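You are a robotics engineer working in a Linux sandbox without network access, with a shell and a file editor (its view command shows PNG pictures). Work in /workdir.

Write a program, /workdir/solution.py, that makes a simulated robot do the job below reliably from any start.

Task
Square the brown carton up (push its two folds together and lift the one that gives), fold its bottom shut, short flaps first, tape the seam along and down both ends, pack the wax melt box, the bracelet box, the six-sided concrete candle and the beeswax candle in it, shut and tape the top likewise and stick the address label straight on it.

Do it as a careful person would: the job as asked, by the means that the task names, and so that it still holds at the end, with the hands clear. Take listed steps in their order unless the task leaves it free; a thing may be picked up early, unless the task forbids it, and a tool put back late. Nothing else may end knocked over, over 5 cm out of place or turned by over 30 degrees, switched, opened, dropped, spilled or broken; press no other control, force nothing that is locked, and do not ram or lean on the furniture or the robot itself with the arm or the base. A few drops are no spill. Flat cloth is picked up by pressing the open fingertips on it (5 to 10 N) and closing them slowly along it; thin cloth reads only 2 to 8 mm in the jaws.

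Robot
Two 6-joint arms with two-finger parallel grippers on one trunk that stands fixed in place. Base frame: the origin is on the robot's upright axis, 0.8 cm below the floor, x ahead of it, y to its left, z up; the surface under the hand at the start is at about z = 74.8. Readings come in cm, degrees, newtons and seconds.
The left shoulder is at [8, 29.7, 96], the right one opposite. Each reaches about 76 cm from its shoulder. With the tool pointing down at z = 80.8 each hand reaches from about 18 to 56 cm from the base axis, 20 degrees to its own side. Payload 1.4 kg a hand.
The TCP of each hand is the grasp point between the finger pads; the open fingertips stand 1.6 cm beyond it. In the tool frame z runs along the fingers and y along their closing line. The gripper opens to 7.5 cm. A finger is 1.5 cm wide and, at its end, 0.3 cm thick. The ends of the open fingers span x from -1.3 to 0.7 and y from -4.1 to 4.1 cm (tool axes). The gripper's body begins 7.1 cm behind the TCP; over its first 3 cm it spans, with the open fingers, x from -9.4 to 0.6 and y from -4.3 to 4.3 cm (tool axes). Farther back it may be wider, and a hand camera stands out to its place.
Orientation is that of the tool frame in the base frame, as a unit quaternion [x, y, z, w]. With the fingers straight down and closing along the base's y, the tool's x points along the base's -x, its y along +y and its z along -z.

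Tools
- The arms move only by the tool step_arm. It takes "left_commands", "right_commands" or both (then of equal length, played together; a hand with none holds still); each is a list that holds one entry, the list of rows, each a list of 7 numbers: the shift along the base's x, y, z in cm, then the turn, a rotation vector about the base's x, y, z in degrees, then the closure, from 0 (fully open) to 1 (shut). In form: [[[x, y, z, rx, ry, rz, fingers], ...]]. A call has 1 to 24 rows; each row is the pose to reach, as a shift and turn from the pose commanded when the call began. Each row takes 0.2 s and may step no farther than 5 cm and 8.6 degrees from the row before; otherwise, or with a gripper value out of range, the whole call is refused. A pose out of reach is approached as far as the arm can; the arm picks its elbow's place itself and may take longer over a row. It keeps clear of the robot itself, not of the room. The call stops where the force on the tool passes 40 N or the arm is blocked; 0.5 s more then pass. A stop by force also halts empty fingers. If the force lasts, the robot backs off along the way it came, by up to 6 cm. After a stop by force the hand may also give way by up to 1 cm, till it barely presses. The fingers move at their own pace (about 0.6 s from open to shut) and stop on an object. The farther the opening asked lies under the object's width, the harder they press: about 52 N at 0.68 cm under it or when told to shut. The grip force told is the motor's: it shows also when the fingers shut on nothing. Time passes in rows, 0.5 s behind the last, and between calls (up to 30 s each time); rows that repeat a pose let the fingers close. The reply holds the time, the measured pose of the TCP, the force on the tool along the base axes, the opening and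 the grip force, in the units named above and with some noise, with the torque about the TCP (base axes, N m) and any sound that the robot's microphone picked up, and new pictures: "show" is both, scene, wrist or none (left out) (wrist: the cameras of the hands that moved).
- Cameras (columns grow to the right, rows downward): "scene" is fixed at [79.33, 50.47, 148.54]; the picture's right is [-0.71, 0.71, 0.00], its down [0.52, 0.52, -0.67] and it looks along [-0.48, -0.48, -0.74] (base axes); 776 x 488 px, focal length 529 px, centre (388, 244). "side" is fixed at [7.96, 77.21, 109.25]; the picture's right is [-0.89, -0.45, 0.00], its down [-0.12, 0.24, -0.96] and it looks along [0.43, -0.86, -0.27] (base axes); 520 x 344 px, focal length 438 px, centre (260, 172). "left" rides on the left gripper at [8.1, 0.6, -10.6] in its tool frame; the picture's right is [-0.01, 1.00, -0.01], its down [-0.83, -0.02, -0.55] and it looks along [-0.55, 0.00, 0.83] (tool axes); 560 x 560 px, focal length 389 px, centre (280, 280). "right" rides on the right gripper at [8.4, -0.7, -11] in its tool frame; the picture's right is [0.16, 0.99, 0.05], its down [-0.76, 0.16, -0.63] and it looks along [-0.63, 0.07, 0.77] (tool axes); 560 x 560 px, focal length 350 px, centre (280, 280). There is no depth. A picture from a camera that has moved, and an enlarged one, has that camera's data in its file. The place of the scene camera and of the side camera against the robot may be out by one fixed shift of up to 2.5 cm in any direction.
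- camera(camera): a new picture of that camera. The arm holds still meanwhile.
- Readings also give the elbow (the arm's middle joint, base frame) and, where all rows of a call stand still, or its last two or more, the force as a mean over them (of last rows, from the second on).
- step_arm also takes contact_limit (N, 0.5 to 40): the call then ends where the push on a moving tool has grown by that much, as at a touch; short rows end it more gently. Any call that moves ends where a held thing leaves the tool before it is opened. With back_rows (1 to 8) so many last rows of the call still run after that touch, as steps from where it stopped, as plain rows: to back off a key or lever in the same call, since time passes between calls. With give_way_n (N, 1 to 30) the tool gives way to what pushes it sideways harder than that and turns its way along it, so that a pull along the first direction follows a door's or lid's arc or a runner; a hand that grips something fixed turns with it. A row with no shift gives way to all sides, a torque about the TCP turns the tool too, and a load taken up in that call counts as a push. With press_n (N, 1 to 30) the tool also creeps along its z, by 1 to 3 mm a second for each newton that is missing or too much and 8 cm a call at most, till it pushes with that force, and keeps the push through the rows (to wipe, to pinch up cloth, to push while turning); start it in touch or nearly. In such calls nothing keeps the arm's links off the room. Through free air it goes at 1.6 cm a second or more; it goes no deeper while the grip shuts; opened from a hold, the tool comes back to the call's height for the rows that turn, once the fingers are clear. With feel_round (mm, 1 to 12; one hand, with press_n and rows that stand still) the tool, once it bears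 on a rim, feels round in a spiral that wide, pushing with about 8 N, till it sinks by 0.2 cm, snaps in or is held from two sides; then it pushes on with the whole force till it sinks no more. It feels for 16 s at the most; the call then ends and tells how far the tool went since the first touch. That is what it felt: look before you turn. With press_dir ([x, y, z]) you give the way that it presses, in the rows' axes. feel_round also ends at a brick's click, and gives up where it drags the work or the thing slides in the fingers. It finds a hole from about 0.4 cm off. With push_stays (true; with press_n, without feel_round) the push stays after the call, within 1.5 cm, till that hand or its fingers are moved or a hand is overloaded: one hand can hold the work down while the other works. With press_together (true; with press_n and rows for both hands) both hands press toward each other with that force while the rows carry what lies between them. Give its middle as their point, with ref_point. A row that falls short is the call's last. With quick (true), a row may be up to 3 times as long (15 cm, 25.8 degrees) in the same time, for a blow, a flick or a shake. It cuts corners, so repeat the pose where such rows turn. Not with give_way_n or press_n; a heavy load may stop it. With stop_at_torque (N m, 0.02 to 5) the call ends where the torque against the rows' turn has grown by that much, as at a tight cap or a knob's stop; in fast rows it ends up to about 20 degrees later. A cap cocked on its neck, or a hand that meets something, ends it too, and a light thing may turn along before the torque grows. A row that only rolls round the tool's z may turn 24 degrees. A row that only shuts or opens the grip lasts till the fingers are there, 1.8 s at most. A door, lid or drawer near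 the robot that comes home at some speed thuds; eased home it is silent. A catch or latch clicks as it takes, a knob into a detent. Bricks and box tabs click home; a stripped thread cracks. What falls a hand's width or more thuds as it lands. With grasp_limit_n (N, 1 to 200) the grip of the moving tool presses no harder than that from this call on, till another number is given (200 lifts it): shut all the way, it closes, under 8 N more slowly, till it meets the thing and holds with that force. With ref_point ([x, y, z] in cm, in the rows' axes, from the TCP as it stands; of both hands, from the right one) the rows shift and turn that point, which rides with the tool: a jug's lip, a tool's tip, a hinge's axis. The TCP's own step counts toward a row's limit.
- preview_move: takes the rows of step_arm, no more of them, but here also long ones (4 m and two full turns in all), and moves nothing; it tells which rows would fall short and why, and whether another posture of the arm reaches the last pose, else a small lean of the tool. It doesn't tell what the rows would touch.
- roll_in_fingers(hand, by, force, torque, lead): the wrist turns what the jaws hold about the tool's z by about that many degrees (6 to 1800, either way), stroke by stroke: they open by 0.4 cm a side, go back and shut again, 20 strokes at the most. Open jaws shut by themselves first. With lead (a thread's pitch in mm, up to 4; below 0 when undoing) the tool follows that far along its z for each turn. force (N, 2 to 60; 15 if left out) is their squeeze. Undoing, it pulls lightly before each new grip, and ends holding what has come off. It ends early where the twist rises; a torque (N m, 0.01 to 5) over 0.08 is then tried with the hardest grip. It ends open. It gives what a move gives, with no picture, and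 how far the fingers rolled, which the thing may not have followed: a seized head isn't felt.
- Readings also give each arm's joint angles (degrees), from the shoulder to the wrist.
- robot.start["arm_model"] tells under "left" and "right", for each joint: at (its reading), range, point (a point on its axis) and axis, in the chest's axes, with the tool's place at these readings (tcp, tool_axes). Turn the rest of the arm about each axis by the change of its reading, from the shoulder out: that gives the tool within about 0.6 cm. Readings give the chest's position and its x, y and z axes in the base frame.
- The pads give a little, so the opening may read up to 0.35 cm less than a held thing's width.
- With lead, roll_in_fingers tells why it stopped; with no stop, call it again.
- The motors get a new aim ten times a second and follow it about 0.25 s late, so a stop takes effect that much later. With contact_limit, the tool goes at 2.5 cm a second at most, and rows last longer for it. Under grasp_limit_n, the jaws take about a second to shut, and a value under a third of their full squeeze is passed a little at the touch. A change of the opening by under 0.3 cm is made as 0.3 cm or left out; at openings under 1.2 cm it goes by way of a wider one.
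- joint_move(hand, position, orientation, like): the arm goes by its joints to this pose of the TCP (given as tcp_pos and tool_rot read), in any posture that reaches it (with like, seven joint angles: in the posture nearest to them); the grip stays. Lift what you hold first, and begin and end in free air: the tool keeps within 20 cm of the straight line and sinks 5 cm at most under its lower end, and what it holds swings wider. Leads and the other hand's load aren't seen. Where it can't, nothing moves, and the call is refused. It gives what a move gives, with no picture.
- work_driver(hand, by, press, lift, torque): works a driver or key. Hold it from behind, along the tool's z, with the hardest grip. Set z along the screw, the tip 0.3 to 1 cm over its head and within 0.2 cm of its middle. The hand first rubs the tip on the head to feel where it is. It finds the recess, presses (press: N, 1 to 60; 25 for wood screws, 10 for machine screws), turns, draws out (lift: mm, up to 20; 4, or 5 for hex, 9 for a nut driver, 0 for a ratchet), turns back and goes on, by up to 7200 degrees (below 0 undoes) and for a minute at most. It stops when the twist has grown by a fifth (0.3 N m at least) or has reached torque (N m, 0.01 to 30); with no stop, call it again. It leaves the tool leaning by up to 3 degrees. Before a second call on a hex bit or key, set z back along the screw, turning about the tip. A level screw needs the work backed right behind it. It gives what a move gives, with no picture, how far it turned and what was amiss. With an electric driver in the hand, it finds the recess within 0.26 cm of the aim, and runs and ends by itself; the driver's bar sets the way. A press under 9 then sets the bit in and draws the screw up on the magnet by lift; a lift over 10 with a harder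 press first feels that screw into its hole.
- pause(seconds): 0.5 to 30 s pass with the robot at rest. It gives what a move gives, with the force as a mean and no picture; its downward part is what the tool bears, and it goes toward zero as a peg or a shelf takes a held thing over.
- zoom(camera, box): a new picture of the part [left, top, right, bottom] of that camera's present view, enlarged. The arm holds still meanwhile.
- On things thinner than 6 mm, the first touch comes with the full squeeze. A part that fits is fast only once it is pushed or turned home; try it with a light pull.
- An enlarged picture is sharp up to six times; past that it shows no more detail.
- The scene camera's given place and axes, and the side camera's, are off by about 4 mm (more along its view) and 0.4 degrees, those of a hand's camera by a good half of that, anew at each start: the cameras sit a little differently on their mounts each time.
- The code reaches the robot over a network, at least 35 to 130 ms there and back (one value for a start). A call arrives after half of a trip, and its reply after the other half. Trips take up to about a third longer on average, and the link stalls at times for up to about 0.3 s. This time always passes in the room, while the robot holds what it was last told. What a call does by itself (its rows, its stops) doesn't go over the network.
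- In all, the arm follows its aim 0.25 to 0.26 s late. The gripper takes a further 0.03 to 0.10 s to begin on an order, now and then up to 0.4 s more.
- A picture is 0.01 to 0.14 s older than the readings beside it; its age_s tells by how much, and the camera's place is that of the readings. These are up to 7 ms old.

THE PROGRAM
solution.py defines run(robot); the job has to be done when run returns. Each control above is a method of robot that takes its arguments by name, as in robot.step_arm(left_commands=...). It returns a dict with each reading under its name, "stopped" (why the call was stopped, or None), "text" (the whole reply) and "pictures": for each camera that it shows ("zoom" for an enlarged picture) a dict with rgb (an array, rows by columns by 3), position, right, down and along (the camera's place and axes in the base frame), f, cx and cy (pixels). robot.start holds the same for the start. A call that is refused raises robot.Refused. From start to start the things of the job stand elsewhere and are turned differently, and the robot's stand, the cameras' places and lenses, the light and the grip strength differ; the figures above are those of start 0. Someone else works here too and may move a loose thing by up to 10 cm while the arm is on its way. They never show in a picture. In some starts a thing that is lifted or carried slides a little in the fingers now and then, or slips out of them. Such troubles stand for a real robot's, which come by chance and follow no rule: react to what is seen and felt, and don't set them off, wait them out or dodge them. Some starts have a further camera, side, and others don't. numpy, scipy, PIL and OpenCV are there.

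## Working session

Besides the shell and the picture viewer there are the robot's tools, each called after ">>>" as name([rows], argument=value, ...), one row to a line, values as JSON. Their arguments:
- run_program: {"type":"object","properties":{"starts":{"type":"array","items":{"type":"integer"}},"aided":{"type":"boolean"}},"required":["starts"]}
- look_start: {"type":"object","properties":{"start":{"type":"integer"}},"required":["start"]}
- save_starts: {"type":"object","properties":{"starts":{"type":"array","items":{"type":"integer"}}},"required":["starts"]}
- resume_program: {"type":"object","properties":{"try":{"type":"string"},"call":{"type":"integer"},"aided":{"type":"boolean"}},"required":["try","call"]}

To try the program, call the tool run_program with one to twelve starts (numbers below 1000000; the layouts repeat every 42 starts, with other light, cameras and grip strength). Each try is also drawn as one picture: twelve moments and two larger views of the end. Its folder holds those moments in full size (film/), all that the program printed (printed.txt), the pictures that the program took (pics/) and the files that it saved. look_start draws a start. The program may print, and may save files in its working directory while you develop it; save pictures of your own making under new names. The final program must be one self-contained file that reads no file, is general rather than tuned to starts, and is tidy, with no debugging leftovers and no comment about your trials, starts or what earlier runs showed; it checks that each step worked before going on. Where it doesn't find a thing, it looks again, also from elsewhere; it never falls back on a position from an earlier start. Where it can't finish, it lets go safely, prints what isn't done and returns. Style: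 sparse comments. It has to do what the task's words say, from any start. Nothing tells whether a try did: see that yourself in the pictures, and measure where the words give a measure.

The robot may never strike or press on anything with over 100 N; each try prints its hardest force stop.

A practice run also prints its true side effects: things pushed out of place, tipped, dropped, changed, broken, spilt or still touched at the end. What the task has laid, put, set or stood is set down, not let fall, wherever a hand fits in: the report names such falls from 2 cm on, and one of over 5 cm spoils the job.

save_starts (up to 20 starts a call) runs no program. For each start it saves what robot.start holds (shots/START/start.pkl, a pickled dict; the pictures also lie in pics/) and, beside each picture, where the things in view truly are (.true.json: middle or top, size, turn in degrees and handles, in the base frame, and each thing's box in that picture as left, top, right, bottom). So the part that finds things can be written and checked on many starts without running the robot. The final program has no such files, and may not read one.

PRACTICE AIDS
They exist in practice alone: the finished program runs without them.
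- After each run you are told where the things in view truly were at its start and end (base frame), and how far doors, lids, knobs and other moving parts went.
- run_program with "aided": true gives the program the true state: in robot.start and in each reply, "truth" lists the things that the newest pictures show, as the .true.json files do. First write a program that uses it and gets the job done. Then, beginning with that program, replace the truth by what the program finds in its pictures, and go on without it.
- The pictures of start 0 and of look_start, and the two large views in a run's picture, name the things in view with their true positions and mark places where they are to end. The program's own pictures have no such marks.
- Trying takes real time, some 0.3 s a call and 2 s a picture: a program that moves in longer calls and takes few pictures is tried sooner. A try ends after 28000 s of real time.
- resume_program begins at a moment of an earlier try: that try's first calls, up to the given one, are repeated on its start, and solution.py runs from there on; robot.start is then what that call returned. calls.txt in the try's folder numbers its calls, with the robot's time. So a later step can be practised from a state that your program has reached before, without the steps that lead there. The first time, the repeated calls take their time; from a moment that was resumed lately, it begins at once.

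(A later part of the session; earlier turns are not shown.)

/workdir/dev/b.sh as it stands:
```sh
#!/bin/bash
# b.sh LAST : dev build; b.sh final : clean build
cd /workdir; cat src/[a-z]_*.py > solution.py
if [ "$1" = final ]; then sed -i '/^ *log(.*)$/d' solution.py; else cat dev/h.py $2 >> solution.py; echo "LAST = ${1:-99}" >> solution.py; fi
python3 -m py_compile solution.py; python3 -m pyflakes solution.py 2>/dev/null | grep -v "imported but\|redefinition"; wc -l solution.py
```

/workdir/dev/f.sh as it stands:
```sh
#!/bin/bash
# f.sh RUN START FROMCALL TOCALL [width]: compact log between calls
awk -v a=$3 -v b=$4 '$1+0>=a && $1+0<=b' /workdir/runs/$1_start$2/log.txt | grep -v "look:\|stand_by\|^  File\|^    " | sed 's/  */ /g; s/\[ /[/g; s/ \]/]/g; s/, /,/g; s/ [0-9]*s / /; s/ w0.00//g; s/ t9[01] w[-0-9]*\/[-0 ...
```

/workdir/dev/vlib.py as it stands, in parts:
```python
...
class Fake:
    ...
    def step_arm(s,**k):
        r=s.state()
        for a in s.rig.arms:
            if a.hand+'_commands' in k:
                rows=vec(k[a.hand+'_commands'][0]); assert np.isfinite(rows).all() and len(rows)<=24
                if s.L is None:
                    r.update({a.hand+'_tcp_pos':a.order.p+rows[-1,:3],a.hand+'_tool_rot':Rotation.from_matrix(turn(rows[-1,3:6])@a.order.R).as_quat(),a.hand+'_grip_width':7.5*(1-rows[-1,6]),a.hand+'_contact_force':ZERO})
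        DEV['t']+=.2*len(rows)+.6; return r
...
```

```bash
cd /workdir; dev/f.sh 082 87 250 270 230 | sed 's/ C\[.*T[0-9,-]*//';  dev/f.sh 082 87 636 654 230 | sed 's/ C\[.*T[0-9,-]*//'
```

```text
250 roll:1860 R[26.7 -14.2 106.5] F[0 -1 2] w2.19 m20 
250 roller [-9.7 -0.2 0.5] 32 true [-9.3 -1.9 0.9] 29 -2 90 f [1 0 -7] [-0.5 -0.4 -0.3]
251 run_tape:1877 L[44.2 2.7 92.2] F[-2 0 25] m30 
252 roll:1860 R[25.3 -14.9 106.4] F[-2 4 -1] w2.19 m14 snap,rip
252 roller [-11. -0.1 0.7] 31 true [-10.8 -1.2 0.8] 29 -2 89 f [-1 0 -5] [-0.5 -0.3 -0.3]
253 roll:1860 R[23.8 -15.9 105.5] F[1 1 -3] w2.19 m8 
253 roller [-13.5 -0.4 -0.8] 33 true [-13.5 -1. -0.9] 32 -2 88 f [2 2 -1] [-0.5 -0.1 -0.3]
254 roll:1860 R[23.7 -15.8 104.5] F[3 -4 -2] w2.19 m13 
254 roller [-13. -0.4 -1.2] 31 true [-13. -1.3 -1.4] 30 -3 88 f [3 3 -1] [-0.5 0.2 -0.3]
255 roll:1860 R[24.1 -15.5 104.2] F[-8 0 -6] w2.19 m11 rip
255 roller [-12. -0.4 -1.1] 29 true [-12.3 -0.9 -1.4] 29 -2 87 f [10 4 -3] [-0.2 0.4 -0.3]
256 roll:1860 R[24. -15.3 102.] F[-8 0 -4] w2.19 m11 rip
256 roller [-12. -0.3 -3.3] 29 true [-12.3 -0.9 -3.6] 29 -3 87 f [12 4 -5] [-0.2 0.6 -0.3]
257 roll:1860 R[23.8 -15.3 99.6] F[-3 0 -1] w2.19 m12 rip
257 roller [-12.1 -0.4 -5.5] 28 true [-12.3 -0.7 -5.8] 28 -3 86 f [14 6 -7] [-0.2 0.8 -0.3]
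258 roll:1860 R[26.2 -13.3 102.8] F[-10 0 -8] w2.19 m19 
258 roller [-11.7 0.1 -5.1] 40 true [-12.4 -0. -5.7] 41 -4 88 f [9 2 -3] [-0.2 0.7 -0.3]
259 roll:1860 R[28.5 -11.8 104.7] F[-13 -2 -8] w2.19 m25 gap2.1 snap
259 roller [-11.5 0.1 -4.9] 50 true [-12.5 0.2 -5.6] 51 -6 87 f [8 2 -4] [-0.2 0.7 -0.3]
260 roll:1860 R[30.4 -10.7 106.1] F[-10 -4 -5] w2.19 m19 gap0.9 
260 roller [-11.8 0.2 -4.8] 58 true [-12.9 0.3 -5.4] 59 -6 87 f [7 1 -4] [-0.2 0.6 -0.3]
261 roll:1860 R[25.8 -13.9 104.5] F[5 -1 -3] w2.19 m11 
261 roller [-15.9 -0.1 -5.7] 52 true [-16.5 -0. -6.3] 53 -6 87 f [0 1 0] [-0.2 0.6 -0.3]
262 run_tape:1882 L[40.9 8.6 98.8] F[7 -4 4] m25 
264 put:1237 R[43.2 -41.9 81.3] F[1 1 -1] w2.19 m11 
266 inhand tape gun 0.62 [-0.1 0.3 0.1 0. 0.8 1.3] ERR[-0. 0.7 -0.2] -15
267 put:1239 R[42.8 -42. 76.1] F[0 0 -1] w2.19 m33 
268 release:1185 R[43.3 -42.8 76.7] F[-2 -1 1] w4.99 m33 
269 put:1241 R[42.8 -42.4 81.1] F[1 -1 -4] w4.99 m35 
269 sounds ['','riprip','ripriprip']
269 !!TROUBLE the tape did not run off in one piece
270 withdraw:2273 R[42.4 -40.1 91.9] F[0 0 -3] w4.99 m34 
636 roll:1860 R[26.5 -14.2 98.8] F[5 0 0] w2.19 m18 
636 roller [-10.3 -0.4 0.6] 30 true [-9.8 -1.5 0.8] 28 -1 90 f [-8 -3 -1] [-0.2 -0.2 -0.3]
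637 roll:1860 R[24.5 -15.2 98.2] F[5 -1 -4] w2.19 m16 
637 roller [-13.1 -0.1 -0.9] 33 true [-12.9 -1.2 -1.1] 32 -1 90 f [-2 -1 1] [-0.2 -0.1 -0.3]
638 roll:1860 R[24.8 -15.3 97.3] F[-2 1 -2] w2.19 m14 
638 roller [-12.5 -0.5 -1.2] 31 true [-12.3 -1.4 -1.3] 30 -1 88 f [4 3 -2] [-0.2 0.2 -0.3]
639 roll:1860 R[25. -14.9 96.8] F[-1 -5 -5] w2.19 m12 
639 roller [-11.8 -0.4 -1.3] 29 true [-11.9 -1.3 -1.7] 30 -2 88 f [9 3 -3] [-0. 0.4 -0.3]
640 roll:1860 R[24.9 -14.6 94.6] F[-5 -4 0] w2.19 m11 snap,rip
640 roller [-11.8 -0.3 -3.5] 29 true [-11.9 -1.1 -3.9] 30 -2 88 f [7 1 0] [-0. 0.6 -0.3]
641 roll:1860 R[24.7 -14.7 92.1] F[-3 -2 0] w2.19 m7 rip,snap,rip
641 roller [-11.8 -0.4 -5.8] 29 true [-12. -1. -6.2] 29 -2 87 f [6 2 -1] [-0.1 0.8 -0.3]
642 roll:1860 R[27. -12.8 95.4] F[-8 -3 -8] w2.19 m18 
642 roller [-11.5 -0. -5.3] 40 true [-12.1 -0.7 -6.] 42 -2 88 f [9 2 -3] [-0.1 0.9 -0.3]
643 roll:1860 R[29.2 -11.1 97.5] F[-14 -6 -3] w2.19 m25 gap2.3 snap,rip,snap
643 roller [-11.4 0.1 -5.] 50 true [-12.1 -0.7 -5.7] 51 -3 88 f [9 2 -4] [-0.1 0.8 -0.3]
644 roll:1860 R[30.9 -10.1 98.8] F[-12 -3 -6] w2.19 m30 gap0.9 
644 roller [-11.7 0.1 -4.9] 58 true [-12.5 -0.6 -5.4] 59 -3 88 f [7 2 -5] [-0.1 0.7 -0.3]
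645 roll:1860 R[26.6 -13.5 97.3] F[5 0 -5] w2.19 m26 
645 roller [-15.7 -0.3 -5.8] 53 true [-16. -1.1 -6.2] 53 -3 88 f [3 3 -3] [-0.1 0.9 -0.3]
646 run_tape:1882 L[40.9 9.7 91.7] F[6 -4 1] m42 
646 tight route 1.100637955457766 [-0.03 4.] 8
648 put:1237 R[42.8 -42.1 81.] F[-2 0 0] w2.19 m22 
650 inhand tape gun 0.58 [-0.1 0. 0.4 0.1 -0.4 -0.] ERR[-0.2 0.3 0.3] -15
651 put:1239 R[42.7 -42.5 76.] F[-1 0 1] w2.19 m32 
652 release:1185 R[43.4 -43. 76.4] F[3 1 -1] w4.99 m32 
653 put:1241 R[42.6 -42.6 80.9] F[-1 1 -3] w4.99 m34 
653 sounds ['rip','ripriprip,riprip','']
653 !!TROUBLE the tape did not run off in one piece
654 withdraw:2273 R[42. -40.6 88.9] F[1 -1 -4] w4.99 m34 
```

```bash
cd /workdir; f(){ dev/f.sh 082 $1 $2 $3 230 | sed 's/ C\[.*T[0-9,-]*//' | grep "roller\|inhand\|rip\|snap\|watch" | sed 's/roll:.* m[0-9]*//' | awk '/roller|inhand|watch/{print $0, s; s=""; next}{s=$2" "$3}'; }; f 30 500 530; echo; f 87 222 250; echo; f 87 608 636
```

```text
504 inhand tape gun 0.58 [0. -0. 0.1 0. 1. -0.6] ERR[0.1 -0.5 0.2] -41 
506 roller [14.5 0. 3.] 37 true [14.8 0.9 3.] 36 3 91 f [1 0 0] [0. -0. 0.] 
507 roller [14.7 0. -0.4] 44 true [14.9 0.8 -0.3] 44 -5 91 f [3 1 -3] [-0. -0. 0.] 
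508 roller [14.4 -0.3 -3.8] 53 true [14.9 0.3 -3.8] 53 -11 91 f [2 1 -3] [-0. 0.1 0.] 
510 roller [11.7 0.4 -5.2] 60 true [12.5 0.7 -4.9] 59 -11 92 f [-5 0 -2] [-0.6 -0.1 0.] 
511 roller [11.4 -0.5 -4.] 58 true [12.6 0.5 -3.8] 56 -10 91 f [-7 0 2] [-0.8 0.2 0.] rip 
512 roller [11.3 -0.5 -2.] 56 true [12.4 0.6 -1.8] 54 -7 91 f [-7 1 1] [-0.8 0.4 0.] rip 
513 roller [10.3 0.9 0.3] 54 true [11.1 1.7 0.6] 52 1 93 f [-4 0 -1] [-0.8 -0.7 0.] rip 
514 roller [9. 0.5 0.8] 53 true [9.5 1.2 1.] 52 4 94 f [-2 0 -2] [-0.8 -1. 0.] 
515 roller [7.7 0. 0.7] 50 true [8.2 0.8 1.] 49 6 94 f [-2 -1 -3] [-0.8 -1. 0.] gap1.3 rip
516 roller [6.7 -0. 0.3] 47 true [7.6 0.9 1.1] 45 6 94 f [-3 -2 -5] [-0.8 -1. -0.5] 
517 roller [7. -0.2 0.4] 46 true [7.6 1. 1.] 45 6 94 f [1 -1 -7] [-0.8 -0.9 -0.4] 
520 roller [3.9 0.1 0.2] 45 true [4.8 1.1 1.] 43 6 94 f [-5 -2 -5] [-0.8 -1. -0.6] gap2.4 rip
521 roller [0.4 0.2 0.1] 44 true [1.4 1.1 1.1] 41 6 94 f [-5 -2 -6] [-0.8 -1.1 -0.6] 
522 roller [-3.7 0.1 0.1] 42 true [-2.8 1.1 1.] 39 6 94 f [-3 -2 -6] [-0.8 -1.1 -0.6] gap1.2 snap,rip
523 roller [-7. -0.3 0.1] 36 true [-6.1 1. 1.] 34 5 93 f [-5 -2 -5] [-0.8 -1. -0.7] rip 
524 roller [-10.2 -0.6 0.1] 32 true [-9.3 0.7 1.] 29 4 92 f [-3 0 -7] [-0.8 -0.6 -0.7] rip 
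525 roller [-10.2 -0.3 0.2] 31 true [-9.3 0.8 1.] 29 3 91 f [3 2 -9] [-0.8 -0.4 -0.6] 
527 roller [-11.8 -0. -0.] 32 true [-11. 1. 0.7] 29 3 92 f [2 2 -7] [-0.8 -0.4 -0.6] 
528 roller [-14.3 -0.8 -2.] 34 true [-13.9 0.6 -1.8] 33 2 89 f [3 4 -1] [-0.8 0.1 -0.6] 
529 roller [-13.2 -0.4 -1.5] 30 true [-12.6 1. -1.2] 29 2 88 f [2 2 -1] [-0.8 0.3 -0.6] 
530 roller [-12.3 -0.4 -1.5] 29 true [-12.2 1.1 -1.6] 29 2 88 f [8 3 -2] [-0.5 0.5 -0.6] rip 

229 inhand tape gun 0.33 [-0.2 -0.2 -0.1 -0. 1.6 -1.] ERR[-0.9 0.9 -0.1] -29 
231 roller [14.4 -0.2 3.1] 37 true [14.2 -1.7 2.8] 37 -3 88 f [3 1 -2] [0. 0.1 0.] 
232 roller [14.5 0.2 -0.8] 44 true [14.1 -1.4 -1.] 44 -11 88 f [2 1 -2] [-0. 0. 0.] 
233 roller [14.4 0.1 -3.8] 53 true [14. -1.3 -4.] 53 -18 88 f [1 1 -2] [0. -0.1 0.] 
235 roller [12.3 0.2 -4.5] 58 true [12.4 -1. -4.5] 57 -18 88 f [-5 1 -3] [-0.2 -0.2 0.] 
236 roller [12. -0.4 -3.1] 57 true [12.3 -1.4 -3.] 55 -18 88 f [-5 1 -1] [-0.3 0.1 0.] 
237 roller [11.7 -0.4 -1.4] 55 true [12.1 -1.5 -1.3] 53 -14 88 f [-5 2 -2] [-0.5 0.3 0.] 
238 roller [10.9 0.5 0.4] 53 true [11.2 -0.8 0.4] 52 -7 90 f [-5 0 -1] [-0.5 -0.6 0.] rip 
239 roller [9.6 0.6 1.] 52 true [9.9 -0.8 1.] 51 -3 91 f [-3 0 -2] [-0.5 -0.9 0.] 
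240 roller [8.1 0.3 0.9] 49 true [8.2 -1. 0.9] 49 0 91 f [-2 -1 -3] [-0.5 -1.1 0.] gap1.3 rip
241 roller [7.2 0.1 0.6] 47 true [7.5 -1. 0.9] 45 1 91 f [-4 -2 -5] [-0.5 -1.2 -0.3] 
242 roller [7.5 -0.2 0.7] 46 true [7.6 -1.3 0.9] 44 1 91 f [0 -1 -6] [-0.5 -1. -0.2] 
245 roller [4.3 -0.1 0.5] 45 true [4.8 -1.5 0.9] 43 0 91 f [-4 -1 -6] [-0.5 -1. -0.3] 
246 roller [0.7 0.1 0.6] 44 true [1. -1.2 0.9] 43 1 91 f [-4 -1 -6] [-0.5 -1.1 -0.3] gap0.9 rip
247 roller [-3. -0.2 0.5] 41 true [-2.7 -1.6 0.9] 39 0 91 f [-4 -2 -5] [-0.5 -0.9 -0.3] gap1.2 rip
248 roller [-6.4 -0.3 0.5] 36 true [-6. -1.8 0.9] 34 -1 90 f [-4 -1 -6] [-0.5 -0.7 -0.3] 
249 roller [-9.8 -0.3 0.4] 32 true [-9.4 -1.9 0.9] 29 -2 90 f [-7 -2 -4] [-0.5 -0.5 -0.4] 
250 roller [-9.7 -0.2 0.5] 32 true [-9.3 -1.9 0.9] 29 -2 90 f [1 0 -7] [-0.5 -0.4 -0.3] 

613 inhand tape gun 0.38 [-0. 0. -0.1 -0. 1.6 -0.4] ERR[-0.7 0.9 0.2] -31 
615 roller [14.5 -0.1 3.] 37 true [14.1 -1.4 2.6] 38 -3 88 f [2 1 -1] [0. 0. 0.] 
616 roller [14.5 0.1 -0.6] 44 true [13.9 -1.3 -1.] 46 -11 88 f [3 1 -3] [-0. -0. 0.] 
617 roller [14.6 -0.1 -3.8] 53 true [13.8 -1.4 -4.1] 54 -18 87 f [1 1 -2] [-0. 0. 0.] 
619 roller [12.6 0.2 -4.7] 57 true [12.8 -1.2 -4.6] 56 -18 88 f [-7 0 0] [0.1 -0.1 0.] 
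620 roller [12.4 -0.4 -3.2] 57 true [12.8 -1.1 -3.] 56 -16 89 f [-6 1 -1] [-0.1 0.1 0.] rip 
621 roller [12.2 -0.3 -1.6] 55 true [12.6 -1. -1.4] 54 -12 89 f [-6 1 0] [-0.2 0.3 0.] 
622 roller [11.4 0.3 0.3] 53 true [11.7 -0.8 0.3] 52 -6 91 f [-5 0 -1] [-0.2 -0.5 0.] rip 
623 roller [10.2 0.5 1.] 52 true [10.4 -0.6 1.] 51 -2 92 f [-2 0 -2] [-0.2 -0.8 0.] 
624 roller [8.5 0.4 0.9] 49 true [8.7 -0.7 0.9] 48 2 92 f [-2 -1 -4] [-0.2 -1. 0.] 
625 roller [7.6 0.2 0.6] 47 true [8.1 -0.8 1.] 45 2 92 f [-4 -2 -5] [-0.2 -1.1 -0.3] gap0.4 rip
626 roller [7.8 -0.1 0.6] 46 true [8.1 -0.9 1.] 45 2 92 f [-1 -1 -6] [-0.2 -1.1 -0.2] 
629 roller [4.7 -0.2 0.5] 45 true [5.2 -1.1 1.] 43 2 92 f [-4 -1 -6] [-0.2 -1. -0.3] gap2.9 rip
630 roller [1.1 0.2 0.6] 44 true [1.7 -1. 1.] 42 2 92 f [-3 -1 -7] [-0.2 -1.1 -0.3] gap1.5 rip
631 roller [-2.8 0.1 0.5] 41 true [-2.3 -1. 1.] 39 2 92 f [-5 -2 -5] [-0.2 -1.1 -0.3] gap1.5 rip,rip
632 roller [-6.2 -0.3 0.5] 36 true [-5.7 -1.4 0.9] 34 1 91 f [-4 -1 -6] [-0.2 -0.9 -0.3] rip 
633 roller [-9.3 -0.6 0.5] 31 true [-8.6 -1.7 0.9] 29 0 91 f [-7 -2 -4] [-0.2 -0.6 -0.4] 
634 roller [-9.2 -0.2 0.5] 31 true [-8.7 -1.6 0.9] 29 -1 90 f [-4 -2 -4] [-0.2 -0.4 -0.3] 
636 roller [-10.3 -0.4 0.6] 30 true [-9.8 -1.5 0.8] 28 -1 90 f [-8 -3 -1] [-0.2 -0.2 -0.3] 
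```

```bash
cd /workdir; sed -i 's/^def coax(s,g,site):.*/def coax(s,g,up): _coax(s,g,up); g.x[:3]-=4*unit((g.x[:3]-shoulder(1))*[1,1,0]); return True/' dev/t5.py; python3 dev/t5.py 3 12 2>&1 | cut -c1-150 | tail -40; dev/b.sh
```

```text
site [49.   -2.   75.11 33.  ] flaw 0.0 cost 0.3 [27. 14. 49.] [58. 44. 17. 27. 31. 22. 17. 17. 16. 16. 13. 10. 24.]
  ! fold_left_flap 444 {'l': 22} gap -0.1
down 1.4210854715202004e-14
sounds ['ripriprip', 'ripripripripriprip', 'ripriprip']
strip 0.6 [0. 0. 0.] 0.0
label 0.0 25.0 12.0 1.0 2.8 [34. 33. 34. 23. 15. 25.] [4.   4.   4.   0.93 3.38 4.  ]
FAILED the label is not in the fingers ['<module>', 'label', 'take_label']
13 783
## 12 [  50.82   17.15   73.75 -124.32    2.1 ]
site [ 42.    10.    73.75 -90.  ] flaw 0.0 cost 0.7 [46. 38. 38. 30.] [51. 47. 23. 11. 19. 18.]
down 0.0
down -4.263256414560601e-14
down 1.4210854715202004e-14
site [41.   -1.   73.75 85.  ] flaw 0.0 cost 0.2 [32. 31. 37.] [40. 37. 40. 28. 12.]
site [48.   -3.   73.75 30.  ] flaw 0.0 cost 0.2 [32. 12. 33.] [54. 43. 13. 27. 30. 21. 15. 15. 15. 15. 14. 10. 14.]
  ! fold_left_flap 444 {'l': 28} gap -0.0
down 2.842170943040401e-14
sounds ['ripriprip', 'ripripripripriprip', 'ripriprip']
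strip 0.6 [0. 0. 0.] 0.0
site [41.   12.   73.75 70.  ] flaw 0.0 cost 1.3 [47. 12. 46. 23. 13. 36.  9.] [38. 10. 51. 34. 23.]
pack wax melt box [5.61 0.   0.7  0.  ] flaw 0.3 pick 0.0 [32. 32. 32. 30.] [0.89 0.99 0.99 1.75] -5.0 0.0 0.0 6.0 15.9
down 4.263256414560601e-14
lag [-0. -0.  0.]
pack bracelet box [6.11 0.5  3.27 0.  ] flaw 0.0 pick 0.0 [29. 29. 24. 16.] [1.19 1.3  1.72 2.72] 0.0 0.0 0.0 0.0 -1.7
down 1.4210854715202004e-14
lag [ 0. -0. -0.]
pack concrete candle [ -6.97  -1.8    0.7  -60.  ] flaw 0.0 pick 0.0 [16. 16. 16. 16.] [1.53 1.92 1.93 2.52] -5.0 0.0 0.0 -11.0 6.1
down 1.4210854715202004e-14
lag [0. 0. 0.]
pack beeswax candle [  -1.98    1.5     0.7  -130.  ] flaw 0.0 pick 0.0 [31. 31. 23. 15.] [1.15 1.15 1.67 2.69] 0.0 0.0 0.0 0.0 1.9
down 0.0
lag [ 0. -0.  0.]
site [50.   -3.   73.75 33.  ] flaw 0.1 cost 0.4 [30.  9. 46.] [61. 41. 21. 24. 33. 25. 15. 15. 15. 15. 14. 12. 25.]
  ! fold_left_flap 444 {'l': 26} gap -0.1
down 2.842170943040401e-14
sounds ['ripriprip', 'ripripripripriprip', 'ripriprip']
strip 0.6 [0. 0. 0.] 0.0
label 0.11966919746595331 45.0 12.0 1.0 2.8 [13.  9. 10. 13.  8. 13.] [4.   4.   4.   0.79 3.36 4.  ]
FAILED the label is not in the fingers ['<module>', 'label', 'take_label']
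14 741
2466 solution.py
```

```bash
cd /workdir; sed -i "s/a.hand+'_grip_width':7.5\*(1-rows\[-1,6\]),/a.hand+'_grip_width':max(.03,7.5*(1-rows[-1,6])),/" dev/vlib.py; python3 dev/t5.py 4 2>&1 | cut -c1-150 | tail -6; dev/b.sh
```

```text
stuck 0.6 [-1.  -3.1 11.3] 0.0
stuck 0.6 [-1.  -3.1 11.3] 0.0
press 0.0 35.0 -80.0 0.0 [25. 37. 40.]
down 1.4210854715202004e-14
## gun [0. 0. 0. 0.]
17 888
2466 solution.py
```

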